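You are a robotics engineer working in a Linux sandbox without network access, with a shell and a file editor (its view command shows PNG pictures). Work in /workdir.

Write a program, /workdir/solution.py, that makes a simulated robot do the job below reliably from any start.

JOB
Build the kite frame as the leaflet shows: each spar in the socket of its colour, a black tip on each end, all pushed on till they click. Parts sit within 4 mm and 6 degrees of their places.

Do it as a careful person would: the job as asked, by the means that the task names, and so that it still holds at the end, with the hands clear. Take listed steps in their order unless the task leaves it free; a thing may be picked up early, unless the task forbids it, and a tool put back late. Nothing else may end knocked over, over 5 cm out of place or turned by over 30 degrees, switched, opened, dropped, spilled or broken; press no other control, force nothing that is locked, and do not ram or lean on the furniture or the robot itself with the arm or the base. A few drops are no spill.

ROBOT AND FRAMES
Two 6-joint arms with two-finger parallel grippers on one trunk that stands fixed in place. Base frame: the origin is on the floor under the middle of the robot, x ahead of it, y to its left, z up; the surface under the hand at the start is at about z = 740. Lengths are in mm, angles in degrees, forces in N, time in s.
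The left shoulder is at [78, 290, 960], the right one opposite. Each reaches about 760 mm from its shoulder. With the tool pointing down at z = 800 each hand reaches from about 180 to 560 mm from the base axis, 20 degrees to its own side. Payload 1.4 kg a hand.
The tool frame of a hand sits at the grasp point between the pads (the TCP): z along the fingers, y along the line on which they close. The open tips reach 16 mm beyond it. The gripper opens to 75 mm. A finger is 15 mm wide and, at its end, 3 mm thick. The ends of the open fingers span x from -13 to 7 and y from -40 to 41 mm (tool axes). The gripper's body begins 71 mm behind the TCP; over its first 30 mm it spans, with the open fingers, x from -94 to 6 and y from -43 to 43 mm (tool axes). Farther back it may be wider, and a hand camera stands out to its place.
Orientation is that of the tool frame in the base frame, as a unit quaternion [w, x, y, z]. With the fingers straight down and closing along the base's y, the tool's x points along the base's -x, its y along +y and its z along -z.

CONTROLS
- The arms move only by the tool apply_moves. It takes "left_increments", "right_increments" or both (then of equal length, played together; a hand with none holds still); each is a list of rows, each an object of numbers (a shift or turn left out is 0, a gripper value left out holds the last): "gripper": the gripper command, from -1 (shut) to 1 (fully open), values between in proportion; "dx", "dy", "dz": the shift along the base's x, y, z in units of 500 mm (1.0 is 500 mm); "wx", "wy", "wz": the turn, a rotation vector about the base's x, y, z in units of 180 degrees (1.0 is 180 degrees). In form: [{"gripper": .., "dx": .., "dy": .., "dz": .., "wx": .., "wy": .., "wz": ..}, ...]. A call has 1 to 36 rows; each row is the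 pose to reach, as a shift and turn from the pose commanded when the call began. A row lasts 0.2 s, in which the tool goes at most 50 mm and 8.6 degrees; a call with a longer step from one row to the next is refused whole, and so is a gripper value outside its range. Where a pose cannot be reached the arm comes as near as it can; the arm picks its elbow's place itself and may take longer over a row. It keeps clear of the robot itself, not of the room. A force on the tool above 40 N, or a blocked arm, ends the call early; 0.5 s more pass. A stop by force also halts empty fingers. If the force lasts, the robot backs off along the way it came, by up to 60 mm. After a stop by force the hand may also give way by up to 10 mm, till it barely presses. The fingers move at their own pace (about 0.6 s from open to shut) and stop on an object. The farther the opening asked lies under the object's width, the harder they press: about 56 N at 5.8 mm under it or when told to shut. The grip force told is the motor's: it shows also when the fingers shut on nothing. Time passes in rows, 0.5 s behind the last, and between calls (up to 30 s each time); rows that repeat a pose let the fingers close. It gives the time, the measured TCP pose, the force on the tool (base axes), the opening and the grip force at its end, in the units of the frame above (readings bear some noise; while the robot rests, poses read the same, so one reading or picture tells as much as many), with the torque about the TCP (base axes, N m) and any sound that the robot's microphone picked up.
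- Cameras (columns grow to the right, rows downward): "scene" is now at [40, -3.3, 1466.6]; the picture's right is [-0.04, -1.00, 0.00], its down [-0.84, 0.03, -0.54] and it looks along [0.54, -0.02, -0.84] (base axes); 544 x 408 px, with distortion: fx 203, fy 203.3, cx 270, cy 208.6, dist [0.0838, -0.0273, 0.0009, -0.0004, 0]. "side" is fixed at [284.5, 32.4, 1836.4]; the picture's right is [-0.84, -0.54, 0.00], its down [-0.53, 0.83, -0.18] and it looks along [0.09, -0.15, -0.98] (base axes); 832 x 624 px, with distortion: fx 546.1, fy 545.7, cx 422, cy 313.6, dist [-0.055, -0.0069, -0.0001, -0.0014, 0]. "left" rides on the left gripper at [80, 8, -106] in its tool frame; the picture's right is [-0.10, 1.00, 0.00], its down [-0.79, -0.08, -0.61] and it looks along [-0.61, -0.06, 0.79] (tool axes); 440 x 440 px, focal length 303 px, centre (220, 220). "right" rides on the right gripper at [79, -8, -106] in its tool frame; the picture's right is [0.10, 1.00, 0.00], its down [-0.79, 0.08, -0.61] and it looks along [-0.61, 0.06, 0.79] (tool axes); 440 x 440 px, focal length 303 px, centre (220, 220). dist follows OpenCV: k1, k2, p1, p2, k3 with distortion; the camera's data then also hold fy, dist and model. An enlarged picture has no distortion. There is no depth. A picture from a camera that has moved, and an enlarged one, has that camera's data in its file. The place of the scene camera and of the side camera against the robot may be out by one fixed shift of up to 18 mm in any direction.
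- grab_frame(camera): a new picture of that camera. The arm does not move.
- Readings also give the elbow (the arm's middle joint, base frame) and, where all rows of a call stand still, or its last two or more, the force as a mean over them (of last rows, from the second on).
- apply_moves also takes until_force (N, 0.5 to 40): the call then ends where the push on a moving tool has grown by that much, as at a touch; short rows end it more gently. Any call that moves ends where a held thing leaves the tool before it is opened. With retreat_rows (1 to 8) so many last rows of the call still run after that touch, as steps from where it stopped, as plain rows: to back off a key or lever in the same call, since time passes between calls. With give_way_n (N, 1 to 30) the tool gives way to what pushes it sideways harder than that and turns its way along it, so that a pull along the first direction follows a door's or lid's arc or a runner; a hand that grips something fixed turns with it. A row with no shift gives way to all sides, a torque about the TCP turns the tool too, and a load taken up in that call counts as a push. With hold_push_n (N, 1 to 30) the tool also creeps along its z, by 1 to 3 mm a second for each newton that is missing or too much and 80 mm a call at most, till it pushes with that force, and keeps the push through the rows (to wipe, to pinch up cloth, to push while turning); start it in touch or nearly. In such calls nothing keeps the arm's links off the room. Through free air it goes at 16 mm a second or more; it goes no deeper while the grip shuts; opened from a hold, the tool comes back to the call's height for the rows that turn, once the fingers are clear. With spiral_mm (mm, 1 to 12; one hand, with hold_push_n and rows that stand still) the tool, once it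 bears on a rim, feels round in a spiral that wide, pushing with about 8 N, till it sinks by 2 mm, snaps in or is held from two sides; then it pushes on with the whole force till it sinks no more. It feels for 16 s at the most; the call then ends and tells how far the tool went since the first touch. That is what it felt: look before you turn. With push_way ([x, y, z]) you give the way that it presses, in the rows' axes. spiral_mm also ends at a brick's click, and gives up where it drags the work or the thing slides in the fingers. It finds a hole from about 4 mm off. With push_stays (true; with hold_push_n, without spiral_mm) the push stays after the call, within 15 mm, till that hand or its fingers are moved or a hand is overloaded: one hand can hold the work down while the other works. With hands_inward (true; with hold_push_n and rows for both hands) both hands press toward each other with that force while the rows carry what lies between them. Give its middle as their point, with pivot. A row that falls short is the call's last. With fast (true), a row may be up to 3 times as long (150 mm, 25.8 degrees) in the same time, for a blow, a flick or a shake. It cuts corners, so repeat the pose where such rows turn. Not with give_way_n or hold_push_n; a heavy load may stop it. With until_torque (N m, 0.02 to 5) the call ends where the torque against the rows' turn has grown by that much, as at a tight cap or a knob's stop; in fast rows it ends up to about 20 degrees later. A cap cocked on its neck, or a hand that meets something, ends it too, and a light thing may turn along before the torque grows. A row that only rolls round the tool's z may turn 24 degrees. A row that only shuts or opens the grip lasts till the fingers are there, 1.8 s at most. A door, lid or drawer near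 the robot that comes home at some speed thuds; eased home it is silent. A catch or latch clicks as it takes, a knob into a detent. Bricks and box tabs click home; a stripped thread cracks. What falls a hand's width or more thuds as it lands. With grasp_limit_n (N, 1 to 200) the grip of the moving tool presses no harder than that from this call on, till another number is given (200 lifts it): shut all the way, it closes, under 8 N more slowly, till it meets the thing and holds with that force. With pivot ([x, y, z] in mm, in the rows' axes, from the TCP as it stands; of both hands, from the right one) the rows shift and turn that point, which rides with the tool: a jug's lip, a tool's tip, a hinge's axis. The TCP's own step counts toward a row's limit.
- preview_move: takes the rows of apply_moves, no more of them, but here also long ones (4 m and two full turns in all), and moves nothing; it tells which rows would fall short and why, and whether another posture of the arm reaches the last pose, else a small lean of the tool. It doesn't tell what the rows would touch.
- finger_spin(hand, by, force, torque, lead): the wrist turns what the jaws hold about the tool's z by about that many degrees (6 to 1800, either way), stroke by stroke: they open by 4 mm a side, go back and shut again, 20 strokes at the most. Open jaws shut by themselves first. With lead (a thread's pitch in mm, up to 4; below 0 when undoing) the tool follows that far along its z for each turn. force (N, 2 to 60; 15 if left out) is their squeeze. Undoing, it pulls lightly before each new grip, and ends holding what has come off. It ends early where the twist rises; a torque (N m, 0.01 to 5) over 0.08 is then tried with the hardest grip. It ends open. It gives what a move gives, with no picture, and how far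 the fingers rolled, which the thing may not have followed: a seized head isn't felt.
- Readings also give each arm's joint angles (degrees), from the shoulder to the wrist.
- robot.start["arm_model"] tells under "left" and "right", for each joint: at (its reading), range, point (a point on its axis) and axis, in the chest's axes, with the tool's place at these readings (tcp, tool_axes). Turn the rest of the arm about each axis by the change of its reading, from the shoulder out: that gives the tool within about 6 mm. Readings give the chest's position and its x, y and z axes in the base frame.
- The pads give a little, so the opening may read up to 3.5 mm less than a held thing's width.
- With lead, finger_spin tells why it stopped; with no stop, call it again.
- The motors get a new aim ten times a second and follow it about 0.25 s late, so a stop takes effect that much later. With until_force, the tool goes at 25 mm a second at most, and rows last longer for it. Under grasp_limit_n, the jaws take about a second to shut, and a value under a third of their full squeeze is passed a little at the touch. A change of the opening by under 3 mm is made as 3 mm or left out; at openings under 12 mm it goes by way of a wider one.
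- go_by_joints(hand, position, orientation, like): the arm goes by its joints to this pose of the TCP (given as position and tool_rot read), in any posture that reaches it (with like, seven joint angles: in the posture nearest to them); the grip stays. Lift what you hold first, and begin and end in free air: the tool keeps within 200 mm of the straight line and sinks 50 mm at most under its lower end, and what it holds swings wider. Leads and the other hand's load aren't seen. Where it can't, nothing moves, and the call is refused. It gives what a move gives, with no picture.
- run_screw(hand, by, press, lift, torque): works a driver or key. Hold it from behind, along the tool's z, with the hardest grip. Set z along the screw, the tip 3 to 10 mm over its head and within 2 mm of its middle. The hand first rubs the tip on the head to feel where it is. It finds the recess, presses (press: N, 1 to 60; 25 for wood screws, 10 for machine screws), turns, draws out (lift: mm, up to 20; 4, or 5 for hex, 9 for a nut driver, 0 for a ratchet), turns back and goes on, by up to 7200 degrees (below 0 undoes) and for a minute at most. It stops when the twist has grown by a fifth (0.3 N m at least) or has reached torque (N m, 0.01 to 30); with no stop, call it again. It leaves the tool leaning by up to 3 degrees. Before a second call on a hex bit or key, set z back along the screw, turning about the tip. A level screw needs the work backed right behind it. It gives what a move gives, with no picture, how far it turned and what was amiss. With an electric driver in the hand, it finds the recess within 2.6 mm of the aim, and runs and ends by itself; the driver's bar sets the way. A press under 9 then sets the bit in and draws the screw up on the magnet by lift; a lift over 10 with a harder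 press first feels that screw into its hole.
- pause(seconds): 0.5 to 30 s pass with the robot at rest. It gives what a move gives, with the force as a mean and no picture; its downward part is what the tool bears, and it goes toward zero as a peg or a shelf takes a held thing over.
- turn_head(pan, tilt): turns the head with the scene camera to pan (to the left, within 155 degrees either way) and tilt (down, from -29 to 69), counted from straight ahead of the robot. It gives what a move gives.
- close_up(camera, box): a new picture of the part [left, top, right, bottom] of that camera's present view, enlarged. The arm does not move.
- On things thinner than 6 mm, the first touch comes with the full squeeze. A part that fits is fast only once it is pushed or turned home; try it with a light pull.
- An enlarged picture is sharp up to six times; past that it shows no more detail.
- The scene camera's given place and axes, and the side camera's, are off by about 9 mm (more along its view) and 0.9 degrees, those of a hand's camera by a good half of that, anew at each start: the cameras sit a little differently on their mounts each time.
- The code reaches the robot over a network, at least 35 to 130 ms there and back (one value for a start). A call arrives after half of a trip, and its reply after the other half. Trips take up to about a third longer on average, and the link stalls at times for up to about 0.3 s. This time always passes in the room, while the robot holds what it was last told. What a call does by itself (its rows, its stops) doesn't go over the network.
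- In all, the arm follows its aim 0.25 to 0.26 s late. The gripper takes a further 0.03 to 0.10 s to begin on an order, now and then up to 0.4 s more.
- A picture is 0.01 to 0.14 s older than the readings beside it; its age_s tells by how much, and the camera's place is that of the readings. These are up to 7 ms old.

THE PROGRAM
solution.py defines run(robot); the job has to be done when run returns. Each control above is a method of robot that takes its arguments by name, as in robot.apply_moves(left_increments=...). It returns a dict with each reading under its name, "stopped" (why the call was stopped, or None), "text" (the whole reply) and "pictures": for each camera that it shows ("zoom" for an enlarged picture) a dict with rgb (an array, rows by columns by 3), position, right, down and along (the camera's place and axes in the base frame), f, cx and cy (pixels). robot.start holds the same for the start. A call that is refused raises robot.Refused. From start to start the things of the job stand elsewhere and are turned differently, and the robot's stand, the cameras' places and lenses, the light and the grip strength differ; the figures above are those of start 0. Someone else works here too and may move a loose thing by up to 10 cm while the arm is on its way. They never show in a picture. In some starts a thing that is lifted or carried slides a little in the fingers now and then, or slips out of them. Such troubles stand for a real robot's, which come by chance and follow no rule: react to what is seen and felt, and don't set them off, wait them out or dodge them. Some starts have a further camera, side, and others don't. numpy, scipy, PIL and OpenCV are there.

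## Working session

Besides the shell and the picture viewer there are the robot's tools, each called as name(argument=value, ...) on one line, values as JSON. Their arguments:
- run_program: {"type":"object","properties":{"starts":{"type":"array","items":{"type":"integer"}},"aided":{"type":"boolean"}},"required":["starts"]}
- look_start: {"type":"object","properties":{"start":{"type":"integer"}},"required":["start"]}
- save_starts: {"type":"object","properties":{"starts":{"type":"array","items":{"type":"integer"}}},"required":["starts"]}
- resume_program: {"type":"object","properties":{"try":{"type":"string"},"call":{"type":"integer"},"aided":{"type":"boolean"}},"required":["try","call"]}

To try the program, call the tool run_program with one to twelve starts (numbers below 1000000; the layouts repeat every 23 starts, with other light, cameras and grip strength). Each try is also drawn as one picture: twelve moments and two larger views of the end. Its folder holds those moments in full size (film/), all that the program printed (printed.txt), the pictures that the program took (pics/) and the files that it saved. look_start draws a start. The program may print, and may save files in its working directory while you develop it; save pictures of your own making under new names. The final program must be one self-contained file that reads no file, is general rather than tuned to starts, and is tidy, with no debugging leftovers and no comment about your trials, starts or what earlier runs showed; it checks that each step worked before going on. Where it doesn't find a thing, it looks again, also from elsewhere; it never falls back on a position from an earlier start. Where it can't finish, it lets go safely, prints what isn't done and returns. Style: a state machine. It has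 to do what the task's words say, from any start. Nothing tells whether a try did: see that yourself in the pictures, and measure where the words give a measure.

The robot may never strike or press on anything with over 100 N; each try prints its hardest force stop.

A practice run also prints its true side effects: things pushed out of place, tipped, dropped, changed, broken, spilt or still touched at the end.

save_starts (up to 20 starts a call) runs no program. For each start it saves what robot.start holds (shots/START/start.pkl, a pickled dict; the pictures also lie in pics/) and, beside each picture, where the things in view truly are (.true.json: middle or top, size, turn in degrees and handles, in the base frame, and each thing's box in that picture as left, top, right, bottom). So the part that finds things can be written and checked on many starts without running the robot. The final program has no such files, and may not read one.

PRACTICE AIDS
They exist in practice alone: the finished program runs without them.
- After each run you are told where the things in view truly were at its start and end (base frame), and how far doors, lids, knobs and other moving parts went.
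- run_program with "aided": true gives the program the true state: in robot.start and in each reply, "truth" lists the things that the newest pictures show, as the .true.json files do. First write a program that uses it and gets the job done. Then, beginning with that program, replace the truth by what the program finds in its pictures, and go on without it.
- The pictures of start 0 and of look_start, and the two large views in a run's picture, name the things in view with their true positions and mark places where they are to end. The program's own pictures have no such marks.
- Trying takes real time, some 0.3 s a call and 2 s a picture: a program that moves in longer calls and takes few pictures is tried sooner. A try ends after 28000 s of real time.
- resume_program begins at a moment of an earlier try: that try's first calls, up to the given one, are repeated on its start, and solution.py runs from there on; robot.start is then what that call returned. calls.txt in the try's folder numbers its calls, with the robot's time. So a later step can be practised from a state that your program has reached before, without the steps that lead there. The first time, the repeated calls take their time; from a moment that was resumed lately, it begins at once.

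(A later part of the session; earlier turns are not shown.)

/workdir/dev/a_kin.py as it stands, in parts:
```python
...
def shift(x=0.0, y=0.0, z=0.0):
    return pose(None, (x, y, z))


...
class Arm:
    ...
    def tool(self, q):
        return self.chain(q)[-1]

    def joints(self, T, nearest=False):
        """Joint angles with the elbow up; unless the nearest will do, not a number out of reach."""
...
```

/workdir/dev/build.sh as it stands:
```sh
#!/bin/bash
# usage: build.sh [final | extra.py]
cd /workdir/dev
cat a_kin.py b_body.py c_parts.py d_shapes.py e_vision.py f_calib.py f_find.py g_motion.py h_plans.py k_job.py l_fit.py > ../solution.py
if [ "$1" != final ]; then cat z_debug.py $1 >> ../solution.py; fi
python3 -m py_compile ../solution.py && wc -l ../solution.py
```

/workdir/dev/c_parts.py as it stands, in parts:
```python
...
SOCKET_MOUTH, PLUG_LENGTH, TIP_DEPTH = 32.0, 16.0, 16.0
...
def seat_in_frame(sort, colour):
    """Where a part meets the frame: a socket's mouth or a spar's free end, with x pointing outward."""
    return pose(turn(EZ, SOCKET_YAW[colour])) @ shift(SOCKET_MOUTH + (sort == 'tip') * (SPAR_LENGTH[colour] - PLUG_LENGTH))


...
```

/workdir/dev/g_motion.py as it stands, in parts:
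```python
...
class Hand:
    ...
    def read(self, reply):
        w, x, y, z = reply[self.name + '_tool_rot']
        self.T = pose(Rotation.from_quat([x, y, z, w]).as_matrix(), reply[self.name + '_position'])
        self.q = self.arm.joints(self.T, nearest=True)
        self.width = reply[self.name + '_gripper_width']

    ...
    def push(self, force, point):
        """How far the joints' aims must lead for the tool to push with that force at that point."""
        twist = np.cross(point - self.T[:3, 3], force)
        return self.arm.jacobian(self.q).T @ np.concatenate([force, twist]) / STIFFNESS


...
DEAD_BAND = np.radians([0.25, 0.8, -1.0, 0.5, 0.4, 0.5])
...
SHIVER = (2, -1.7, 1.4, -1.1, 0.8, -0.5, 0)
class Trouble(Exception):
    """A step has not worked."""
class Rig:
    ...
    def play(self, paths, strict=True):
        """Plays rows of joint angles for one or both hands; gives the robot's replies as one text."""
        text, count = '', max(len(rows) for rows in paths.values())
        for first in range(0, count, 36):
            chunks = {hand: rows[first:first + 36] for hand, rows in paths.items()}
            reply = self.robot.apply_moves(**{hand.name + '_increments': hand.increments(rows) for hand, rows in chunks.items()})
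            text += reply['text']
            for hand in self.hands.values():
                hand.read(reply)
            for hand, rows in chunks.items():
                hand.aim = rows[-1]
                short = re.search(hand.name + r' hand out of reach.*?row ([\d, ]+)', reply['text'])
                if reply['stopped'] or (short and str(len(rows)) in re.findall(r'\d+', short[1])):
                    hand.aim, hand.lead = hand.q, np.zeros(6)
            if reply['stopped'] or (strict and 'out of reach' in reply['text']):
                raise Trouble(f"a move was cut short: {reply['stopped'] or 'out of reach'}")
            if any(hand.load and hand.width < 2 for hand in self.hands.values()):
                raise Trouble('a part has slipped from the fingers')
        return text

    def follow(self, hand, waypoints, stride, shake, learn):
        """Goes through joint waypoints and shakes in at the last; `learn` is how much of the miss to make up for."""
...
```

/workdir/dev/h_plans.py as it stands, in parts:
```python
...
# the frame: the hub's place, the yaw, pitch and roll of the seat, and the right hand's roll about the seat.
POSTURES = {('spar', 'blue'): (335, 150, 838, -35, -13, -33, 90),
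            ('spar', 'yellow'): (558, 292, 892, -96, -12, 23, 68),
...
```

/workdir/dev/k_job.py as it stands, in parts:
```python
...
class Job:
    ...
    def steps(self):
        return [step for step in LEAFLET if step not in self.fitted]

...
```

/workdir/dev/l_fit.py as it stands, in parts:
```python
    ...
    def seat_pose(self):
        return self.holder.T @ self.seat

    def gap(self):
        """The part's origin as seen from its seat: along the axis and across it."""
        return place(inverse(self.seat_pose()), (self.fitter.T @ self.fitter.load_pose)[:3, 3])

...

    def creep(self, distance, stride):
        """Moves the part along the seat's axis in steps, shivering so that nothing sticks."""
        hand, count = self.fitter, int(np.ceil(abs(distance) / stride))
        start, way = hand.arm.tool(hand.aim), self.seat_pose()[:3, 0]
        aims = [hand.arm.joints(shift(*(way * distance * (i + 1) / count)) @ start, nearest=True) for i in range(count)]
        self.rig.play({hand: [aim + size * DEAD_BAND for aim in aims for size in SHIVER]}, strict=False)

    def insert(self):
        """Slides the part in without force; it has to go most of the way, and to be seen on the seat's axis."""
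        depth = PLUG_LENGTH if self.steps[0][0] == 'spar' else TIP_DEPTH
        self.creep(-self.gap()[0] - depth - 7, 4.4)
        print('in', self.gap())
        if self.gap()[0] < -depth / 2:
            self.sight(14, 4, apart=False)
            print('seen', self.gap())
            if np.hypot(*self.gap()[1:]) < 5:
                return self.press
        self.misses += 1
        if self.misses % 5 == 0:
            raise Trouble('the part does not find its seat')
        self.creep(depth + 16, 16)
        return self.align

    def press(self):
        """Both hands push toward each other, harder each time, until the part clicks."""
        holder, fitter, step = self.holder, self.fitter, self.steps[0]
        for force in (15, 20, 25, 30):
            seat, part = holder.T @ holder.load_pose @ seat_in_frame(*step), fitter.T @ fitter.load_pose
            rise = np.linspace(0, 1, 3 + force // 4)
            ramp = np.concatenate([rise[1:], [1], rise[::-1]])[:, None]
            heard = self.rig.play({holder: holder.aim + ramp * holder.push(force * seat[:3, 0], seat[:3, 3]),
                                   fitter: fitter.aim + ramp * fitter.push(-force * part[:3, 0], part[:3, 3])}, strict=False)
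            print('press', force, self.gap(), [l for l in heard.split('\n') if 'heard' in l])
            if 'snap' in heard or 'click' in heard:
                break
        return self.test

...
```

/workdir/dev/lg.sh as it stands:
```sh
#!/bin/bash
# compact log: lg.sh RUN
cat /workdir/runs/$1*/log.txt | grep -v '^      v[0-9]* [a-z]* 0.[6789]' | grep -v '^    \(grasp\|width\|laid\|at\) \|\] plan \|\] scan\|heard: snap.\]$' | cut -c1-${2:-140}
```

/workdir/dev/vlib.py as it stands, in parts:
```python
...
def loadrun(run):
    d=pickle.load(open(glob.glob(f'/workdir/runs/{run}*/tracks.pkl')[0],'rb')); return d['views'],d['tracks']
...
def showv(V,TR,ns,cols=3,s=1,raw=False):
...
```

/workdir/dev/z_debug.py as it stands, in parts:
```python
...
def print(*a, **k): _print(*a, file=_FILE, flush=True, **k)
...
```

```bash
cd /workdir; python3 - <<'E'
import re
s=open('dev/h_plans.py').read()
a=s.index("POSTURES = {"); b=s.index("BACK = ")
s=s[:a]+"""POSTURES = {('spar', 'blue'): (305, 44, 844, -30, -2, -52, 99),
            ('spar', 'yellow'): (500, 260, 886, -86, -13, 6, 80),
            ('spar', 'green'): (432, 64, 832, -51, -9, 0, 61),
            ('spar', 'red'): (315, 14, 931, -24, -7, -57, 109),
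            ('tip', 'blue'): (356, 120, 847, -56, -6, 2, 44),
            ('tip', 'yellow'): (467, 278, 959, -88, -16, 19, 69),
            ('tip', 'green'): (346, 145, 852, -40, -5, -1, 53),
            ('tip', 'red'): (355, -100, 909, -36, -18, -35, 87)}
"""+s[b:]
open('dev/h_plans.py','w').write(s)

s=open('dev/g_motion.py').read()
old=s[s.index("            for hand, rows in chunks.items():\n                hand.aim = rows[-1]"):s.index("            if any(hand.load and hand.width < 2")]
new='''            short = [int(row) for rows in re.findall(r'as the arm can: row ([\\d, ]+)', reply['text']) for row in rows.split(',')]
            for hand, rows in chunks.items():
                hand.aim = rows[min(short) - 1] if short and len(paths) > 1 else rows[-1]  # two hands stop at a short row
                if reply['stopped'] or (len(paths) == 1 and len(rows) in short):
                    hand.aim, hand.lead = hand.q, np.zeros(6)
            if strict and (reply['stopped'] or short):
                raise Trouble(f"a move was cut short: {reply['stopped'] or 'out of reach'}")
'''
s=s.replace(old,new)
s=s.replace("""                raise Trouble('a part has slipped from the fingers')
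        return text""","""                raise Trouble('a part has slipped from the fingers')
            if reply['stopped']:
                break
        return text""")
open('dev/g_motion.py','w').write(s)

s=open('dev/l_fit.py').read()
old=s[s.index("    def creep("):s.index("        print('in', self.gap())")]
new='''    def creep(self, distance, stride, shake=SHIVER):
        """Moves the part along the seat's axis in steps, shaking after each so that nothing sticks."""
        hand, count = self.fitter, int(np.ceil(abs(distance) / stride))
        start, way = hand.arm.tool(hand.aim), self.seat_pose()[:3, 0]
        aims = [hand.arm.joints(shift(*(way * distance * (i + 1) / count)) @ start, nearest=True) for i in range(count)]
        self.rig.play({hand: [aim + size * DEAD_BAND for aim in aims for size in (0, *shake)]}, strict=False)

    def insert(self):
        """Slides the part in without force; it has to go most of the way, and to be seen on the seat's axis."""
        depth = PLUG_LENGTH if self.steps[0][0] == 'spar' else TIP_DEPTH
        self.creep(-self.gap()[0] - 11, 3, shake=())
        print('crossed', self.gap())
        self.creep(4 - depth, 6)
'''
s=s.replace(old,new)
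old=s[s.index("        for force in (15"):s.index("        return self.test")]
new='''        for force in (18, 22, 26):
            seat, part = holder.T @ holder.load_pose @ seat_in_frame(*step), fitter.T @ fitter.load_pose
            rise, rest = np.linspace(0, 1, 3 + force // 3), {hand: hand.aim for hand in (holder, fitter)}
            ramp = np.concatenate([rise[1:-1], rise[::-1]])[:, None]
            heard = self.rig.play({holder: holder.aim + ramp * holder.push(force * seat[:3, 0], seat[:3, 3]),
                                   fitter: fitter.aim + ramp * fitter.push(-force * part[:3, 0], part[:3, 3])}, strict=False)
            if 'out of reach' in heard:
                self.rig.play({hand: np.linspace(hand.aim, rest[hand], len(rise))[1:] for hand in rest}, strict=False)
            print('press', force, self.gap(), [l for l in heard.split('\\n') if 'heard' in l])
            if 'snap' in heard or 'click' in heard:
                break
'''
s=s.replace(old,new)
open('dev/l_fit.py','w').write(s)
E
grep -h "out of reach" runs/*/log.txt | grep -o "as the arm can: row [0-9, ]*" | sort | uniq -c | sort -rn | head -8; dev/build.sh; export OMP_NUM_THREADS=1 OPENBLAS_NUM_THREADS=1; cat dev/mock.py | head -70; time python3 dev/mock.py 0 3 2>&1 | tail
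```

```text
     26 as the arm can: row 5 
     14 as the arm can: row 1 
      4 as the arm can: row 4 
      1 as the arm can: row 9 
      1 as the arm can: row 8 
      1 as the arm can: row 2 
1652 ../solution.py
# kinematic dry run of the whole job on the saved layouts, with vision replaced by the truth
import sys,os,pickle,json,glob,time
src=''.join(open(f'/workdir/dev/{f}.py').read() for f in 'a_kin b_body c_parts d_shapes e_vision f_calib f_find g_motion h_plans k_job l_fit'.split())
exec(src); np.set_printoptions(precision=0,suppress=True,linewidth=200)
class Refused(Exception): pass
def layout(i):
    th={}
    for f in glob.glob(f'/workdir/shots/{i}/pics/*.true.json'):
        for t in json.load(open(f))['things']: th[(t['name'],tuple(t['centre']))]=t
    return list(th.values())
class Mock:
    Refused=Refused
    def __init__(s,i,rng=None):
        s.start=pickle.load(open(f'/workdir/shots/{i}/start.pkl','rb')); s.r=dict(s.start); s.n=s.pics=s.rows=0; s.things=[]; s.rests=[]; s.held={}; s.min={}
        s.T={h:Hand(h,s.start).T for h in SIDE}
        for t in layout(i):
            c=np.array(t['centre']); n=t['name']
            if n=='centre cross': s.things.append(['cross',pose(turn(EZ,t['yaw']),c-[0,0,7])])
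            elif n=='spar tip': s.things.append(['tip',pose(turn(EZ,t['yaw']+90),c)@shift(-13)])
            elif n.endswith(' spar'): s.things.append([n.split()[0],pose(turn(EZ,t['yaw']+90),c)@shift(-t['size'][2]/2)])
            elif n in('spar rest','tip board'): s.rests.append((pose(turn(EZ,t['yaw']),c),np.array(t['size'])/2))
    def apply_moves(s,**k):
        s.n+=1
        for key,rows in k.items():
            h=key.split('_')[0]; T0=P=s.T[h]; assert 1<=len(rows)<=36; s.rows+=len(rows)
            for r in rows:
                T=nudged(T0,np.array([r[a] for a in('dx','dy','dz','wx','wy','wz')])*np.repeat([500,np.pi],3)); d,a=pose_gap(T,P); P=T
                if d>50 or a>8.6: raise Refused(f'step {d:.0f} {a:.1f}')
                assert -1<=r['gripper']<=1
            s.T[h]=T; w=(r['gripper']+1)*37.5
            if h in s.held:
                t,rel,wd=s.held[h]; t[1]=T@rel
                if w>1: del s.held[h]
                else: w=wd
            elif w<1:
                t=min(s.things,key=lambda t:np.linalg.norm(place(t[1],[{'cross':0,'tip':13}.get(t[0],50),0,0])-T[:3,3])); w=s.job.grasp.width; s.held[h]=(t,inverse(T)@t[1],w)
            q=Rotation.from_matrix(T[:3,:3]).as_quat(); s.r.update({h+'_position':T[:3,3],h+'_tool_rot':np.roll(q,1),h+'_gripper_width':w})
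        s.r.update(text='',stopped=None); return s.r
    def close_up(s,camera,box): s.pics+=1; return dict(pictures={'zoom':s.start['pictures'][camera]})
    def grab_frame(s,camera): s.pics+=1; return dict(pictures=s.start['pictures'])
def track(view,shape,expected,spread,tilt,others=()):
    name=next(k for k,v in SHAPES.items() if v is shape)
    if name=='end': return Fit(expected,None,1.)
    T=min((t[1] for t in M.things if t[0]==name),key=lambda T:np.linalg.norm(T[:3,3]-expected[:3,3]))
    return Fit(T,None,1.)
def sightings(view,covers): return [(t[0],place(t[1],SORTS[t[0] if t[0] in SORTS else 'spar'].middle)) for t in M.things if not any(t is v[0] for v in M.held.values())]
def camera_error(*a): return np.zeros(3)
def upd(self,camera,view,covers):
    P=self.points; L=self.layers['x']; L[0]=(P[...,0]>EDGE)&(P[...,0]<720)&(abs(P[...,1])<590)
    for T,h in M.rests: L[1]|=(abs(place(inverse(T),P))[...,:2]<h[:2]+4).all(-1)
TableMap.update=upd
def insert(self):
    t=M.held['right'][0]; M.things=[x for x in M.things if x is not t]; return self.release
Job.insert=insert
EDGE=int(os.environ.get('EDGE',260)); V=os.environ.get('V')
_lay=Job.lay;_pick=Job.pick
def lay(self):
    p=self.hand.load; r=_lay(self); room=self.table.room(self.distances(p),carry(p.T,p.balls())); M.log.append(f'({p.spot[0]:.0f},{p.spot[1]:.0f})r{room:.0f}'); return r
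def pick(self):
    g=self.grasp; M.log.append(f"{self.hand.name[0].upper()}:{self.part.name[:3]}"+('' if g is WORKING[self.part.sort] else f"/{angle_between(g.T[:3,2],-EZ):.0f}{'b' if g.width==12.8 else ''}")); return _pick(self)
Job.lay=lay;Job.pick=pick
if __name__=='__main__':
  for i in map(int,sys.argv[1:]):
    M=Mock(i); M.log=[]; t=time.time(); M.job=Job(M); M.job.run(); print(i,M.n,'calls',M.pics,'pics',M.rows,'rows %.0fs'%(time.time()-t),' '.join(M.log),flush=True)
The kite frame is built.
0 244 calls 131 pics 2543 rows 10s L:tip/0 (411,-11)r81 L:tip/0 (409,66)r53 L:cro/20 (480,220)r86 L:cro R:blu/0 (360,-193)r30 R:blu R:yel/0 (327,-214)r54 R:yel R:gre/0 (354,-163)r72 R:gre R:red/10 (379,-139)r99 R:red R:tip R:tip R:tip/0 (417,-127)r146 R:tip R:tip/0 (440,-187)r148 R:tip (460,120)r65
The kite frame is built.
3 242 calls 128 pics 2493 rows 16s L:tip/48 (371,-47)r96 L:tip/45 (353,-123)r57 L:cro/0 (400,240)r110 L:cro R:blu/20 (363,-466)r79 R:blu R:yel/28 (367,-366)r81 R:yel R:gre/28 (367,-366)r81 R:gre R:red/20 (367,-366)r81 R:red R:tip R:tip R:tip/0 (417,-107)r106 R:tip R:tip/0 (417,-107)r106 R:tip (460,200)r65
real	0m27.640s
user	0m27.427s
sys	0m0.189s
```

run_program(starts=[0,3,5,7,10,14])

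```text
start 0: the program ran to its end; ended at 1886 s after 895 calls; force stops 0; side effects: none; picture: runs/027_start0/film.png
truly, at the start (base frame, mm): centre cross middle [531.0, 52.0, 757.0], turned 156.0 degrees; yellow spar middle [510.0, -218.0, 759.0], turned -123.0 degrees; spar tip middle [385.0, 340.0, 761.0], turned 12.0 degrees; blue spar middle [536.0, -194.0, 759.0], turned -123.0 degrees; spar tip middle [405.0, -394.0, 761.0], turned 22.0 degrees; red spar middle [554.0, -166.0, 759.0], turned -123.0 degrees; spar tip middle [428.0, 350.0, 761.0], turned 12.0 degrees; green spar middle [499.0, -252.0, 759.0], turned -123.0 degrees; spar tip middle [445.0, -378.0, 761.0], turned 22.0 degrees; tip board middle [406.0, 344.0, 748.0], turned -77.0 degrees; tip board middle [425.0, -387.0, 748.0], turned -68.0 degrees
truly, at the end (base frame, mm): centre cross middle [342.0, 223.0, 758.0], turned -47.0 degrees; yellow spar middle [285.0, -199.0, 744.0], turned 179.0 degrees; spar tip middle [272.0, -15.0, 747.0], turned -124.0 degrees; blue spar middle [436.0, 124.0, 746.0], turned 46.0 degrees; spar tip middle [405.0, -394.0, 761.0], turned 22.0 degrees; red spar middle [551.0, -169.0, 759.0], turned -122.0 degrees; spar tip middle [318.0, 77.0, 747.0], turned -136.0 degrees; green spar middle [496.0, -255.0, 759.0], turned -122.0 degrees; spar tip middle [445.0, -378.0, 761.0], turned 22.0 degrees; tip board middle [405.0, 346.0, 748.0], turned -78.0 degrees; tip board middle [425.0, -387.0, 748.0], turned -68.0 degrees; spar rest middle [517.0, -207.0, 750.0], turned -122.0 degrees
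14 recoveries; Not done: yellow spar, green spar, red spar, tip of the blue spar, tip of the yellow spar, tip of the green spar, tip of the red spar

start 3: the program ran to its end; ended at 199 s after 101 calls; force stops 0; side effects: none; picture: runs/027_start3/film.png
truly, at the start (base frame, mm): centre cross middle [472.0, 199.0, 757.0], turned 151.0 degrees; yellow spar middle [629.0, -189.0, 759.0], turned -67.0 degrees; spar tip middle [682.0, 425.0, 761.0], turned -38.0 degrees; blue spar middle [624.0, -154.0, 759.0], turned -67.0 degrees; spar tip middle [435.0, -254.0, 761.0], turned -15.0 degrees; red spar middle [611.0, -123.0, 759.0], turned -67.0 degrees; spar tip middle [716.0, 398.0, 761.0], turned -38.0 degrees; green spar middle [650.0, -217.0, 759.0], turned -67.0 degrees; spar tip middle [478.0, -265.0, 761.0], turned -15.0 degrees; tip board middle [455.0, -260.0, 748.0], turned -105.0 degrees
truly, at the end (base frame, mm): centre cross middle [472.0, 199.0, 757.0], turned 151.0 degrees; yellow spar middle [629.0, -189.0, 759.0], turned -67.0 degrees; spar tip middle [313.0, -38.0, 747.0], turned -99.0 degrees; blue spar middle [624.0, -154.0, 759.0], turned -67.0 degrees; spar tip middle [435.0, -254.0, 761.0], turned -15.0 degrees; red spar middle [611.0, -123.0, 759.0], turned -67.0 degrees; spar tip middle [731.0, 399.0, 761.0], turned -36.0 degrees; green spar middle [650.0, -217.0, 759.0], turned -67.0 degrees; spar tip middle [478.0, -265.0, 761.0], turned -15.0 degrees; tip board middle [455.0, -260.0, 748.0], turned -105.0 degrees
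14 recoveries; Not done: blue spar, yellow spar, green spar, red spar, tip of the blue spar, tip of the yellow spar, tip of the green spar, tip of the red spar

start 5: the program ran to its end; ended at 1850 s after 902 calls; force stops 0; side effects: none; picture: runs/027_start5/film.png
truly, at the start (base frame, mm): centre cross middle [423.0, 20.0, 757.0], turned -149.0 degrees; yellow spar middle [475.0, -197.0, 759.0], turned -68.0 degrees; spar tip middle [440.0, 366.0, 761.0], turned -31.0 degrees; blue spar middle [471.0, -162.0, 759.0], turned -68.0 degrees; spar tip middle [446.0, -396.0, 761.0], turned 3.0 degrees; red spar middle [458.0, -131.0, 759.0], turned -68.0 degrees; spar tip middle [477.0, 343.0, 761.0], turned -31.0 degrees; green spar middle [497.0, -225.0, 759.0], turned -68.0 degrees; spar tip middle [490.0, -393.0, 761.0], turned 3.0 degrees; tip board middle [468.0, -396.0, 748.0], turned -87.0 degrees; tip board middle [457.0, 354.0, 748.0], turned -121.0 degrees; spar rest middle [468.0, -181.0, 750.0], turned -68.0 degrees
truly, at the end (base frame, mm): centre cross middle [301.0, 299.0, 758.0], turned -17.0 degrees; yellow spar middle [277.0, -427.0, 744.0], turned -14.0 degrees; spar tip middle [308.0, 81.0, 747.0], turned 59.0 degrees; blue spar middle [432.0, 260.0, 746.0], turned 76.0 degrees; spar tip middle [446.0, -396.0, 761.0], turned 3.0 degrees; red spar middle [462.0, -132.0, 759.0], turned -68.0 degrees; spar tip middle [272.0, -36.0, 747.0], turned -166.0 degrees; green spar middle [498.0, -227.0, 759.0], turned -68.0 degrees; spar tip middle [490.0, -393.0, 761.0], turned 3.0 degrees; tip board middle [457.0, 354.0, 748.0], turned -121.0 degrees; tip board middle [468.0, -396.0, 748.0], turned -87.0 degrees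; spar rest middle [473.0, -183.0, 750.0], turned -67.0 degrees
14 recoveries; Not done: yellow spar, green spar, red spar, tip of the blue spar, tip of the yellow spar, tip of the green spar, tip of the red spar

start 7: the program ran to its end; ended at 1944 s after 951 calls; force stops 0; side effects: none; picture: runs/027_start7/film.png
truly, at the start (base frame, mm): centre cross middle [514.0, 402.0, 757.0], turned 2.0 degrees; yellow spar middle [611.0, -284.0, 759.0], turned -103.0 degrees; spar tip middle [450.0, 275.0, 761.0], turned -16.0 degrees; blue spar middle [627.0, -253.0, 759.0], turned -103.0 degrees; spar tip middle [472.0, -426.0, 761.0], turned 34.0 degrees; red spar middle [635.0, -220.0, 759.0], turned -103.0 degrees; spar tip middle [493.0, 263.0, 761.0], turned -16.0 degrees; green spar middle [612.0, -319.0, 759.0], turned -103.0 degrees; spar tip middle [508.0, -401.0, 761.0], turned 34.0 degrees; tip board middle [490.0, -415.0, 748.0], turned -55.0 degrees; tip board middle [470.0, 268.0, 748.0], turned -105.0 degrees; spar rest middle [615.0, -267.0, 750.0], turned -103.0 degrees
truly, at the end (base frame, mm): centre cross middle [440.0, 379.0, 758.0], turned -46.0 degrees; yellow spar middle [282.0, -299.0, 744.0], turned -168.0 degrees; spar tip middle [331.0, 72.0, 747.0], turned 59.0 degrees; blue spar middle [535.0, 281.0, 746.0], turned 47.0 degrees; spar tip middle [472.0, -426.0, 761.0], turned 34.0 degrees; red spar middle [634.0, -219.0, 759.0], turned -103.0 degrees; spar tip middle [318.0, -36.0, 747.0], turned 16.0 degrees; green spar middle [611.0, -318.0, 759.0], turned -103.0 degrees; spar tip middle [508.0, -401.0, 761.0], turned 34.0 degrees; tip board middle [490.0, -415.0, 748.0], turned -55.0 degrees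; tip board middle [470.0, 268.0, 748.0], turned -105.0 degrees; spar rest middle [614.0, -266.0, 750.0], turned -103.0 degrees
14 recoveries; Not done: yellow spar, green spar, red spar, tip of the blue spar, tip of the yellow spar, tip of the green spar, tip of the red spar

start 10: the program ran to its end; ended at 2070 s after 1022 calls; force stops 0; side effects: none; picture: runs/027_start10/film.png
truly, at the start (base frame, mm): centre cross middle [575.0, 227.0, 757.0], turned 154.0 degrees; yellow spar middle [565.0, -273.0, 759.0], turned -80.0 degrees; spar tip middle [446.0, 203.0, 761.0], turned 8.0 degrees; blue spar middle [569.0, -238.0, 759.0], turned -80.0 degrees; spar tip middle [482.0, -410.0, 761.0], turned 14.0 degrees; red spar middle [563.0, -204.0, 759.0], turned -80.0 degrees; spar tip middle [489.0, 209.0, 761.0], turned 8.0 degrees; green spar middle [580.0, -305.0, 759.0], turned -80.0 degrees; spar tip middle [525.0, -399.0, 761.0], turned 14.0 degrees; tip board middle [503.0, -405.0, 748.0], turned -75.0 degrees; tip board middle [467.0, 205.0, 748.0], turned -82.0 degrees; spar rest middle [562.0, -256.0, 750.0], turned -80.0 degrees
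truly, at the end (base frame, mm): centre cross middle [422.0, 397.0, 757.0], turned -2.0 degrees; yellow spar middle [301.0, -425.0, 744.0], turned -17.0 degrees; spar tip middle [317.0, 17.0, 747.0], turned 42.0 degrees; blue spar middle [559.0, 392.0, 745.0], turned 91.0 degrees; spar tip middle [482.0, -410.0, 761.0], turned 14.0 degrees; red spar middle [563.0, -208.0, 759.0], turned -80.0 degrees; spar tip middle [263.0, -143.0, 747.0], turned -92.0 degrees; green spar middle [581.0, -309.0, 759.0], turned -80.0 degrees; spar tip middle [525.0, -399.0, 761.0], turned 14.0 degrees; tip board middle [503.0, -405.0, 748.0], turned -75.0 degrees; tip board middle [466.0, 207.0, 748.0], turned -82.0 degrees; spar rest middle [563.0, -260.0, 750.0], turned -80.0 degrees
16 recoveries; Not done: yellow spar, green spar, red spar, tip of the blue spar, tip of the yellow spar, tip of the green spar, tip of the red spar

start 14: the program ran to its end; ended at 1721 s after 846 calls; force stops 0; side effects: kf cross is still touched; kf nose is still touched; picture: runs/027_start14/film.png
truly, at the start (base frame, mm): centre cross middle [467.0, 402.0, 757.0], turned 172.0 degrees; yellow spar middle [525.0, -57.0, 759.0], turned -112.0 degrees; spar tip middle [634.0, 410.0, 761.0], turned -19.0 degrees; blue spar middle [546.0, -28.0, 759.0], turned -112.0 degrees; spar tip middle [511.0, -267.0, 761.0], turned -18.0 degrees; red spar middle [558.0, 3.0, 759.0], turned -112.0 degrees; spar tip middle [676.0, 395.0, 761.0], turned -19.0 degrees; green spar middle [520.0, -91.0, 759.0], turned -112.0 degrees; spar tip middle [553.0, -281.0, 761.0], turned -18.0 degrees; tip board middle [531.0, -275.0, 748.0], turned -108.0 degrees; tip board middle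 [654.0, 402.0, 748.0], turned -109.0 degrees
truly, at the end (base frame, mm): centre cross middle [334.0, 364.0, 853.0], turned 48.0 degrees; yellow spar middle [264.0, -418.0, 948.0], turned -105.0 degrees; spar tip middle [253.0, 91.0, 747.0], turned -117.0 degrees; blue spar middle [426.0, 466.0, 851.0], turned 132.0 degrees; spar tip middle [511.0, -267.0, 761.0], turned -18.0 degrees; red spar middle [244.0, -104.0, 744.0], turned -31.0 degrees; spar tip middle [268.0, -260.0, 747.0], turned -74.0 degrees; green spar middle [519.0, -96.0, 759.0], turned -112.0 degrees; spar tip middle [553.0, -281.0, 761.0], turned -18.0 degrees; tip board middle [654.0, 402.0, 748.0], turned -109.0 degrees; tip board middle [531.0, -275.0, 748.0], turned -108.0 degrees
14 recoveries; Not done: yellow spar, green spar, red spar, tip of the blue spar, tip of the yellow spar, tip of the green spar, tip of the red spar
```

```bash
cd /workdir; for s in 0 5 7 10 14; do echo "== $s"; grep -v '^      v\|^    \|^\[' runs/027_start$s/log.txt | cut -c1-110 | head -24; done
```

```text
== 0
crossed [-4.9 -0.6 -0.3]
in [-15.3  -0.9   0.3]
seen [-13.7  -0.9  -0.6]
   >> 125 None ['heard: snap']
press 18 [-15.7  -0.3  -0.5] ['heard: snap']
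pull [-12.1  -1.8  -0.9]
crossed [-2.   2.7  7.1]
in [-15.5   3.8  10.7]
seen [-12.8   5.6  10. ]
crossed [-6.5 -1.3 11.3]
in [-17.5  -0.2  12.1]
seen [-15.7   1.3  11.7]
crossed [-5.   4.7  9.4]
in [-17.9   7.    8.1]
seen [-15.9   8.7   7.2]
crossed [-1.8 -2.5  8.8]
in [-4.2 -2.5  8.6]
crossed [-7.3  7.5  9.2]
in [-20.   10.6   6.3]
seen [-19.4  11.5   5.5]
insert: the part does not find its seat
crossed [-4.9  3.  11.1]
in [-17.2   4.3  10.6]
seen [-15.9   6.   10. ]
== 5
crossed [-3.4  1.2  0.3]
in [-16.2  -0.5   0.8]
seen [-14.7  -1.5  -0.3]
   >> 109 None ['heard: snap']
press 18 [-15.8  -1.5  -0. ] ['heard: snap']
pull [-11.3  -3.6  -1.2]
crossed [-2.5  5.5  6.2]
in [-17.7   6.1   8.5]
seen [-16.8   7.1   8.7]
crossed [-1.9  1.9  7. ]
in [-4.2  2.8  4.7]
crossed [-5.7  6.2  7.7]
in [-19.8   9.5   7.2]
seen [-18.1  10.6   7.3]
crossed [-2.5 -1.1  9. ]
in [-4.5 -0.1  7.2]
crossed [-8.6  8.2  6.2]
in [-20.7  11.5   2.7]
seen [-19.7  14.6   1.8]
insert: the part does not find its seat
crossed [-5.9  3.9  9.9]
in [-17.8   6.5   7.2]
seen [-15.6   7.8   7. ]
crossed [-1.9  1.9  8.3]
== 7
crossed [-2.8  1.4 -0.3]
in [-15.8  -0.3   0.5]
seen [-14.1  -0.1  -0.6]
   >> 111 None ['heard: snap']
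press 18 [-15.5  -0.1  -0.6] ['heard: snap']
pull [-11.2  -1.3  -1.5]
crossed [-1.6  5.2  6.3]
in [-16.9   6.8   9.4]
seen [-15.9   8.2   8.5]
crossed [-2.   1.8  7.3]
in [-4.5  1.4  6. ]
crossed [-2.3  6.9  6.2]
in [-17.6   8.7   7.8]
seen [-16.    9.6   6.7]
crossed [-1.5 -0.4  7.2]
in [-3.6 -1.3  6.1]
crossed [-5.6  8.1  8.6]
in [-19.6  11.3   7.6]
seen [-18.2  11.3   7. ]
insert: the part does not find its seat
crossed [-1.7  5.4  6.6]
in [-3.1  6.5  5.2]
crossed [-2.8  1.2  9.1]
in [-17.8   4.6  11.1]
== 10
inspect: the tip is not where it was seen
present: the blue does not sit right in the fingers
crossed [-3.7  0.5  0.7]
in [-16.7  -1.3   2.1]
seen [-14.4  -0.5  -0.3]
   >> 158 None ['heard: snap']
press 18 [-14.6  -0.8  -0.5] ['heard: snap']
pull [-11.   -2.5  -1.9]
crossed [-2.3  4.1  7.8]
in [-18.2   5.6   7.9]
seen [-15.6   8.4   7.6]
crossed [-2.9  3.1  8.1]
in [-5.3  2.2  5.2]
crossed [-8.7  5.9  9.5]
in [-19.8   8.9   6. ]
seen [-17.6  11.7   5.8]
crossed [-7.3 -5.3 11.8]
in [-18.6  -3.   12.4]
seen [-16.1  -0.3  11.8]
crossed [-8.4  6.4  9.5]
in [-19.8  10.    6.7]
seen [-18.8  12.    7.2]
insert: the part does not find its seat
crossed [-5.6  1.  10.8]
== 14
   >> 86 None ['the right forearm leant on something, up to 6 N']
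   >> 87 None ['the right forearm leant on something, up to 7 N']
   >> 89 None ['the right forearm leant on something, up to 7 N']
   >> 91 None ['the right forearm leant on something, up to 6 N']
   >> 92 None ['the right forearm leant on something, up to 6 N']
   >> 93 None ['the right forearm leant on something, up to 5 N']
   >> 94 None ['the right forearm leant on something, up to 6 N']
   >> 97 None ['the right forearm leant on something, up to 7 N']
   >> 98 None ['the right forearm leant on something, up to 6 N']
   >> 99 None ['the right forearm leant on something, up to 7 N']
   >> 100 None ['the right forearm leant on something, up to 6 N']
   >> 101 None ['the right forearm leant on something, up to 6 N']
   >> 102 None ['the right forearm leant on something, up to 7 N']
   >> 104 None ['the right forearm leant on something, up to 7 N']
   >> 106 None ['the right forearm leant on something, up to 7 N']
   >> 107 None ['the right forearm leant on something, up to 7 N']
   >> 108 None ['the right forearm leant on something, up to 6 N']
   >> 109 None ['the right forearm leant on something, up to 7 N']
   >> 110 None ['the right forearm leant on something, up to 7 N']
   >> 111 None ['the right forearm leant on something, up to 6 N']
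crossed [-3.8  0.7 -0.8]
in [-16.1  -0.4  -0.6]
seen [-14.3  -0.6  -0.5]
   >> 151 None ['heard: snap']
```

```bash
cd /workdir; python3 - <<'E'
import re
for s in (0,5,7,10,14):
    L=open(f'runs/027_start{s}/log.txt').read().split('\n'); out=[]; cur=None
    for l in L:
        m=re.match(r'\[(\d+) t=(\d+)\] (\w+)',l)
        if m:
            if cur is not None: out.append((len(cur),min(cur,default=0))); cur=None
            if m[3]=='align': cur=[]
        m=re.match(r'\s+v\d+ cross ([\d.]+)',l)
        if m and cur is not None: cur.append(float(m[1]))
    print(s,' '.join(f'{n}/{v:.2f}' for n,v in out[:24]))
E
for s in 0 5 7 10 14; do echo "== $s"; grep -v '^      v\|^    \|^\[\|^in \|^seen\|^crossed\|leant\|snap\|^pull' runs/027_start$s/log.txt | cut -c1-110 | sort | uniq -c; done; echo; dev/lg.sh 027_start3 | head -70
```

```text
0 2/0.82 2/0.78 3/0.80 3/0.80 4/0.80 3/0.78 4/0.79 2/0.80 5/0.76 3/0.78 6/0.75 2/0.80 2/0.78 2/0.78 4/0.78 3/0.77 2/0.74 3/0.75 7/0.77 3/0.74 3/0.79 3/0.73 6/0.73 4/0.78
5 2/0.74 6/0.74 7/0.75 6/0.73 3/0.76 3/0.77 6/0.75 5/0.74 6/0.73 4/0.77 3/0.72 5/0.72 3/0.75 4/0.74 4/0.73 6/0.69 4/0.76 6/0.76 4/0.74 5/0.74 5/0.72 2/0.74 2/0.79 5/0.73
7 2/0.79 4/0.83 3/0.86 3/0.81 5/0.85 3/0.85 3/0.88 6/0.81 4/0.81 3/0.83 2/0.83 4/0.82 7/0.81 4/0.81 2/0.85 3/0.83 4/0.80 2/0.81 3/0.81 4/0.83 4/0.79 6/0.79 3/0.83 3/0.86
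10 4/0.77 2/0.83 4/0.80 2/0.82 3/0.80 4/0.84 6/0.82 8/0.78 4/0.82 6/0.03 5/0.80 2/0.83 2/0.81 4/0.81 3/0.80 6/0.81 5/0.84 4/0.81 4/0.83 3/0.86 3/0.78 3/0.83 3/0.84 5/0.82
14 3/0.77 3/0.78 3/0.76 6/0.75 3/0.76 2/0.77 5/0.68 7/0.70 5/0.72 6/0.73 2/0.00 6/0.78 3/0.73 4/0.75 3/0.81 6/0.75 3/0.85 2/0.85 3/0.78 3/0.85 3/0.80 4/0.76 5/0.78 3/0.80
== 0
      1 Not done: yellow spar, green spar, red spar, tip of the blue spar, tip of the yellow spar, tip of the green sp
      2 align: the part has shifted in the fingers
     12 insert: the part does not find its seat
== 5
      1 Not done: yellow spar, green spar, red spar, tip of the blue spar, tip of the yellow spar, tip of the green sp
      2 align: the part does not settle in line
      2 align: the seat is not seen
     10 insert: the part does not find its seat
== 7
      1 Not done: yellow spar, green spar, red spar, tip of the blue spar, tip of the yellow spar, tip of the green sp
     14 insert: the part does not find its seat
== 10
      1    >> 1019 None ['heard: pop']
      1 Not done: yellow spar, green spar, red spar, tip of the blue spar, tip of the yellow spar, tip of the green sp
      1 align: the seat is not seen
     13 insert: the part does not find its seat
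      1 inspect: the tip is not where it was seen
      1 present: the blue does not sit right in the fingers
== 14
      1    >> 355 stopped in row 5 (left hand): the held thing left the tool; the commanded pose is now the measured o
      1 Not done: yellow spar, green spar, red spar, tip of the blue spar, tip of the yellow spar, tip of the green sp
      1 align: the seat is not seen
      1 insert: a part has slipped from the fingers
     11 insert: the part does not find its seat
      1 recover: a move was cut short: stopped in row 22 (right hand): the arm was blocked; the commanded pose is now 
      2 while letting go: a move was cut short: stopped in row 3 (right hand): the arm was blocked; the commanded pose

[0 t=0] survey   
    loose [('tip', [700, 398]), ('tip', [667, 426]), ('cross', [464, 195]), ('blue', [523, -190]), ('yellow', [585, -200]), ('green', [585, 
[14 t=4] calibrate   
    errors [array([-5.4,  2.1,  3.7]), array([0., 0., 0.])]
[17 t=15] calibrate   
    errors [array([-5.4,  2.1,  3.7]), array([-3.2, -1.4, -2.6])]
    loose [('tip', [700, 398]), ('tip', [667, 426]), ('cross', [464, 195]), ('blue', [523, -190]), ('yellow', [585, -200]), ('green', [585, 
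[20 t=22] inspect cross [463.5 194.5 755. ] 
[23 t=25] inspect tip [700.5 398.  755. ] 
[26 t=32] pick tip [708.4 403.5 763.5] left
pick: the tip does not lie as expected
[29 t=43] recover   
[29 t=43] pick tip [717.3 400.7 758. ] left
      v3 tip 0.41 d [ -3.1  -3.7 -14.1] a 9.7
      v3 tip 0.55 d [ -0.4   5.7 -14. ] a 3.4
pick: the tip does not lie as expected
[32 t=51] recover   
[32 t=51] pick tip [712.2 403.8 744.8] left
      v4 tip 0.54 d [1.7 9.2 1.5] a 2.4
      v4 tip 0.44 d [-6.6  2.1 -4. ] a 0.6
      v5 tip 0.41 d [-2.2 -1.7  8.4] a 1.3
      v5 tip 0.57 d [  5.1 -12.   11.5] a 4.2
pick: the tip does not lie as expected
[37 t=61] recover   
[37 t=61] pick tip [693.2 415.2 758.6] left
      v6 tip 0.59 d [-3.7 -5.1 -5.4] a 4.8
pick: the tip does not lie as expected
[40 t=67] recover   
[40 t=67] pick tip [687.3 425.2 757.8] left
      v7 tip 0.52 d [ 0.7  6.2 -6. ] a 0.5
      v8 tip 0.55 d [3.1 6.9 1.5] a 1.3
[48 t=83] lay   left
[55 t=98] inspect tip [666.5 425.6 755. ] 
[58 t=102] pick tip [701.6 402.3 763.9] left
pick: the tip does not lie as expected
[63 t=115] recover   
[63 t=115] pick tip [706.4 393.7 765. ] left
pick: the tip does not lie as expected
[68 t=125] recover   
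[68 t=125] pick tip [713.  394.1 760.1] left
pick: the tip does not lie as expected
[71 t=132] recover   
[71 t=132] pick tip [722.4 397.8 755.7] left
pick: the tip does not lie as expected
[74 t=142] recover   
[74 t=142] pick tip [715.2 400.3 762.3] left
pick: the tip does not lie as expected
[77 t=150] recover   
[77 t=150] pick tip [721.1 399.9 757.7] left
      v17 tip 0.37 d [-0.8 -7.8  1.2] a 3.9
pick: the tip does not lie as expected
[80 t=156] recover   
[80 t=156] pick tip [727.7 393.3 753.8] left
pick: the tip does not lie as expected
[83 t=162] recover   
[83 t=162] pick tip [722.8 396.8 758.2] left
      v20 tip 0.54 d [ 3.3  8.5 -0. ] a 0.7
pick: the fingers stopped at 0.0 mm on the tip
[91 t=178] recover   
[91 t=178] inspect tip [723.  394.6 759.7] 
[94 t=180] pick tip [725.9 400.4 763.3] left
pick: the tip does not lie as expected
[97 t=190] recover   
[97 t=190] pick tip [733.4 401.8 756.2] left
pick: the tip does not lie as expected
[100 t=196] give_up   
[100 t=196] recover   
[100 t=196] finish   
Not done: blue spar, yellow spar, green spar, red spar, tip of the blue spar, tip of the yellow spar, tip of the green spar, tip of the red 
```

```bash
cd /workdir; export OMP_NUM_THREADS=1 OPENBLAS_NUM_THREADS=1; python3 - <<'E'
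exec(open('/workdir/dev/vlib.py').read())
V,TR=loadrun('027_start3'); showv(V,TR,[1,2,3,4,5,6,9,10,11,12,13,14],4,1,raw=True)
E
sed -n '/\[8[0-9] /,/\[11[0-9] /p' runs/027_start14/log.txt | cut -c1-150 | head -60
```

```text
[85 t=150] plan cross [461.8 397.5 749.6] 
    grasp (array([  0.,   0., -10.]), 7.0) 0.7s
[85 t=150] pick cross [461.8 397.5 749.6] left
   >> 86 None ['the right forearm leant on something, up to 6 N']
   >> 87 None ['the right forearm leant on something, up to 7 N']
      v10 cross 0.93 d [-3.9 -4.6  0.2] a 0.8
   >> 89 None ['the right forearm leant on something, up to 7 N']
      v11 cross 0.93 d [-1.1 -0.3  0.2] a 0.0
   >> 91 None ['the right forearm leant on something, up to 6 N']
   >> 92 None ['the right forearm leant on something, up to 6 N']
   >> 93 None ['the right forearm leant on something, up to 5 N']
   >> 94 None ['the right forearm leant on something, up to 6 N']
    width 7.0
[94 t=168] lay   left
   >> 97 None ['the right forearm leant on something, up to 7 N']
   >> 98 None ['the right forearm leant on something, up to 6 N']
   >> 99 None ['the right forearm leant on something, up to 7 N']
   >> 100 None ['the right forearm leant on something, up to 6 N']
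   >> 101 None ['the right forearm leant on something, up to 6 N']
    laid cross [440. 200. 754.] [2.6 9.7 0. ]
[101 t=182] plan cross [440. 200. 754.] 
    grasp working 0.0s
[101 t=182] pick cross [440. 200. 754.] left
   >> 102 None ['the right forearm leant on something, up to 7 N']
      v12 cross 0.94 d [ 3.6  6.7 -5.9] a 0.4
   >> 104 None ['the right forearm leant on something, up to 7 N']
      v13 cross 0.93 d [ 0.1 -2.   0. ] a 0.2
   >> 106 None ['the right forearm leant on something, up to 7 N']
   >> 107 None ['the right forearm leant on something, up to 7 N']
   >> 108 None ['the right forearm leant on something, up to 6 N']
   >> 109 None ['the right forearm leant on something, up to 7 N']
    width 7.0
[109 t=200] inspect blue [472.5 -13.7 755. ] 
   >> 110 None ['the right forearm leant on something, up to 7 N']
   >> 111 None ['the right forearm leant on something, up to 6 N']
    at [456.    4.  757.8] axis [ 9.3 -3.7  0.1] support 0.94
[113 t=205] plan blue [456.    4.  757.8] 
```

View /workdir/pics/m.png

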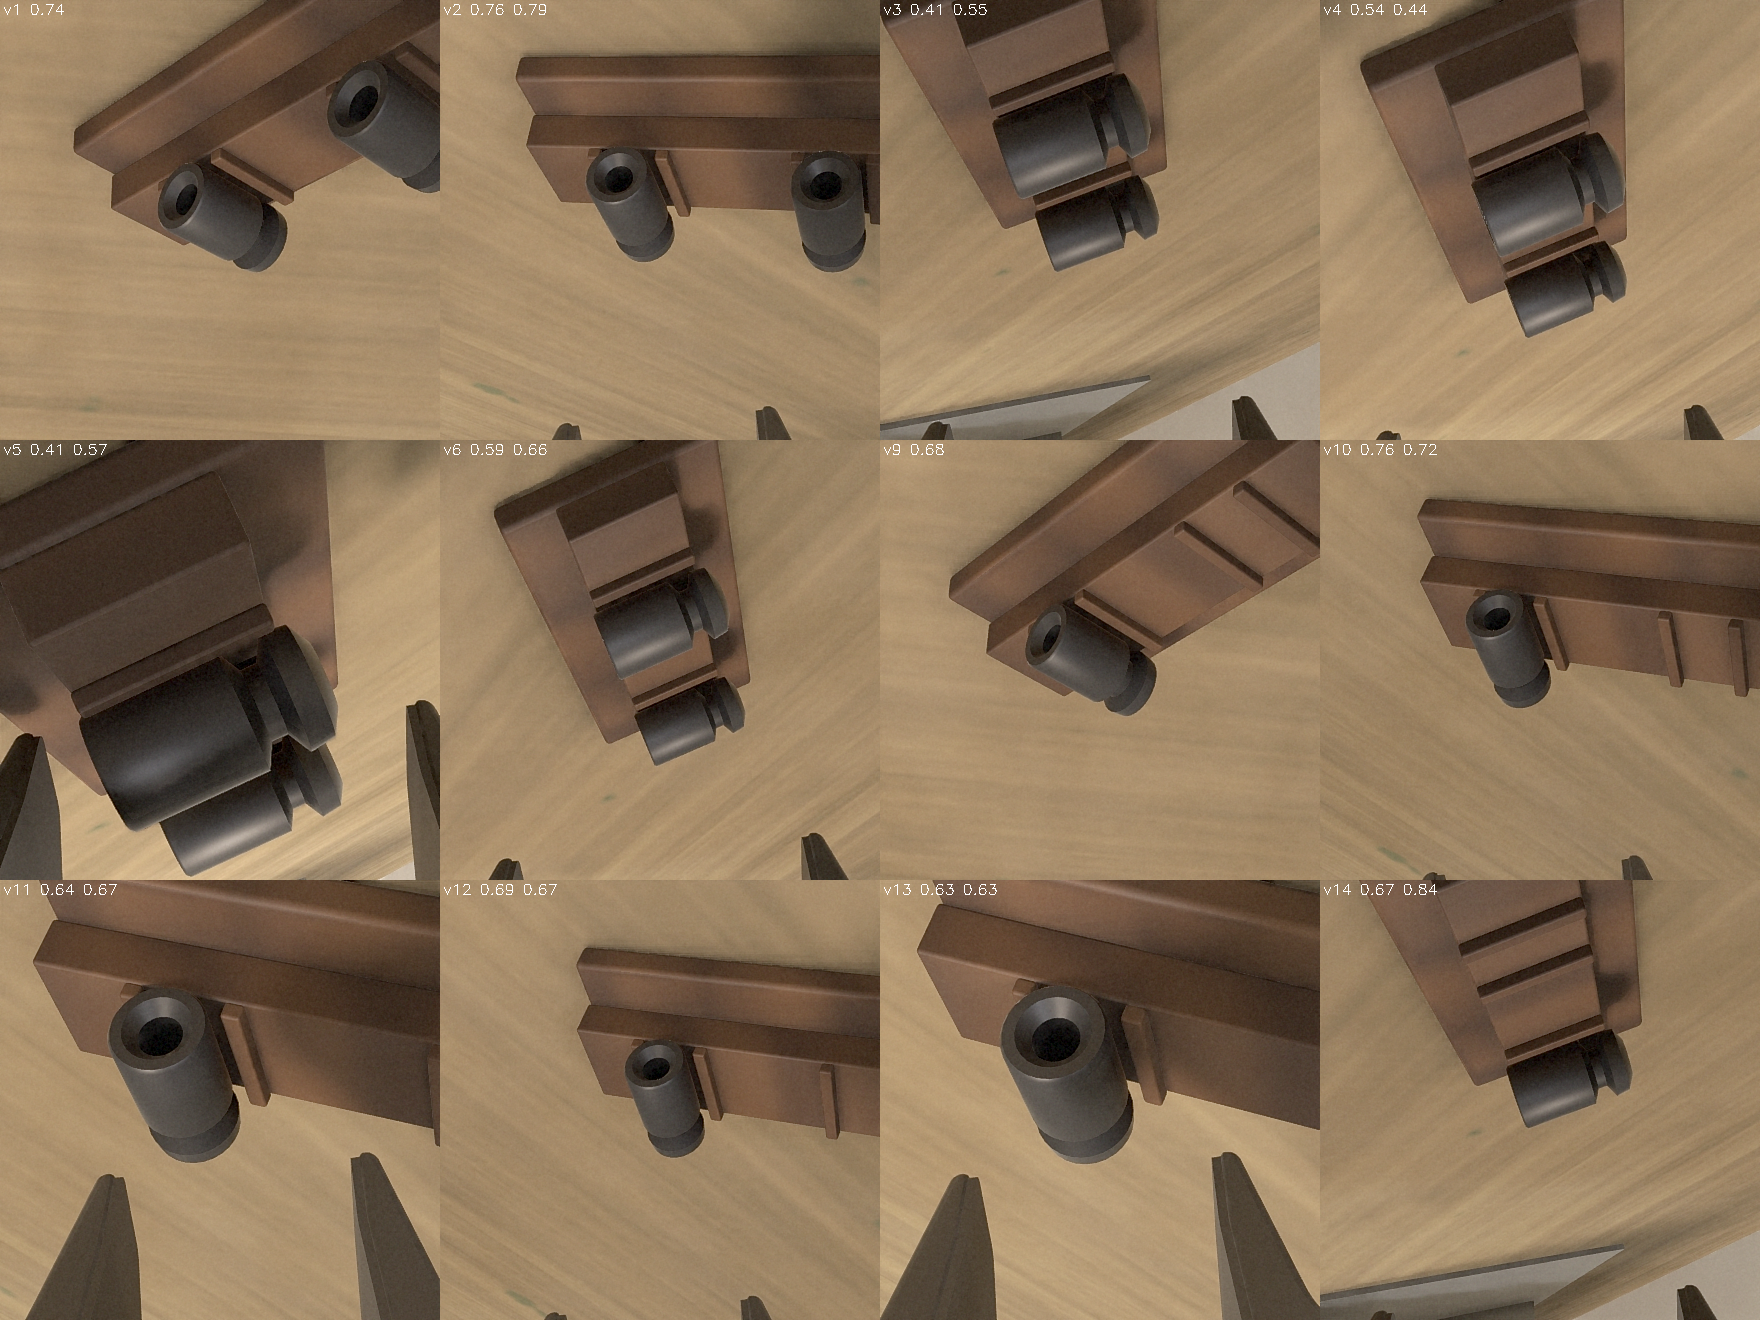

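```bash
cd /workdir; dev/lg.sh 027_start14 150 | head -32; ls runs/027_start14 runs/027_start14/film; cat runs/027_start14/printed.txt | head
```

```text
[0 t=0] survey   
    loose [('tip', [686, 377]), ('tip', [644, 391]), ('cross', [475, 381]), ('blue', [473, -14]), ('yellow', [510, -65]), ('red', [522, 4]), ('tip', [
[20 t=3] calibrate   
    errors [array([-9.7,  3.4,  5.6]), array([0., 0., 0.])]
[23 t=12] calibrate   
    errors [array([-9.7,  3.4,  5.6]), array([ 1.5, -3.6,  3.5])]
    loose [('tip', [686, 377]), ('tip', [644, 391]), ('cross', [475, 381]), ('blue', [473, -14]), ('yellow', [510, -65]), ('red', [522, 4]), ('tip', [
[26 t=21] inspect cross [475.  381.3 755. ] 
[29 t=24] inspect tip [685.8 377.4 755. ] 
[32 t=32] pick tip [678.2 395.4 756.5] left
[40 t=52] lay   left
[48 t=70] inspect tip [643.9 391.  755. ] 
[51 t=74] pick tip [634.9 411.1 758.5] left
      v5 tip 0.57 d [ 4.8  7.8 -6.9] a 0.9
      v6 tip 0.57 d [-0.2  3.5  0.3] a 0.4
[59 t=95] lay   left
[66 t=108] inspect red [522.    3.7 755. ] 
[70 t=117] pick red [506.   21.8 757.1] right
[78 t=136] lay   right
[85 t=150] pick cross [461.8 397.5 749.6] left
   >> 86 None ['the right forearm leant on something, up to 6 N']
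   >> 87 None ['the right forearm leant on something, up to 7 N']
   >> 89 None ['the right forearm leant on something, up to 7 N']
   >> 91 None ['the right forearm leant on something, up to 6 N']
   >> 92 None ['the right forearm leant on something, up to 6 N']
   >> 93 None ['the right forearm leant on something, up to 5 N']
   >> 94 None ['the right forearm leant on something, up to 6 N']
[94 t=168] lay   left
   >> 97 None ['the right forearm leant on something, up to 7 N']
   >> 98 None ['the right forearm leant on something, up to 6 N']
   >> 99 None ['the right forearm leant on something, up to 7 N']
   >> 100 None ['the right forearm leant on something, up to 6 N']
runs/027_start14:
calls.txt
film
film.png
job_0_survey.pkl
job_101_choose.pkl
job_109_choose.pkl
job_113_choose.pkl
job_128_choose.pkl
job_136_present.pkl
job_156_choose.pkl
job_160_choose.pkl
job_175_choose.pkl
job_183_present.pkl
job_239_present.pkl
job_26_choose.pkl
job_29_choose.pkl
job_307_present.pkl
job_32_choose.pkl
job_330_present.pkl
job_365_choose.pkl
job_369_choose.pkl
job_377_choose.pkl
job_386_present.pkl
job_40_choose.pkl
job_426_present.pkl
job_478_present.pkl
job_48_choose.pkl
job_51_choose.pkl
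job_527_present.pkl
job_581_present.pkl
job_59_choose.pkl
job_638_present.pkl
job_66_choose.pkl
job_691_present.pkl
job_70_choose.pkl
job_738_present.pkl
job_791_present.pkl
job_85_choose.pkl
job_94_choose.pkl
log.txt
pics
printed.txt
solution.py
start.pkl
tracks.pkl

runs/027_start14/film:
00_0s.png
01_48s.png
02_113s.png
03_174s.png
04_293s.png
05_408s.png
06_627s.png
07_864s.png
08_1072s.png
09_1254s.png
10_1548s.png
11_1721s.png
14 recoveries; Not done: yellow spar, green spar, red spar, tip of the blue spar, tip of the yellow spar, tip of the green spar, tip of the red spar
```

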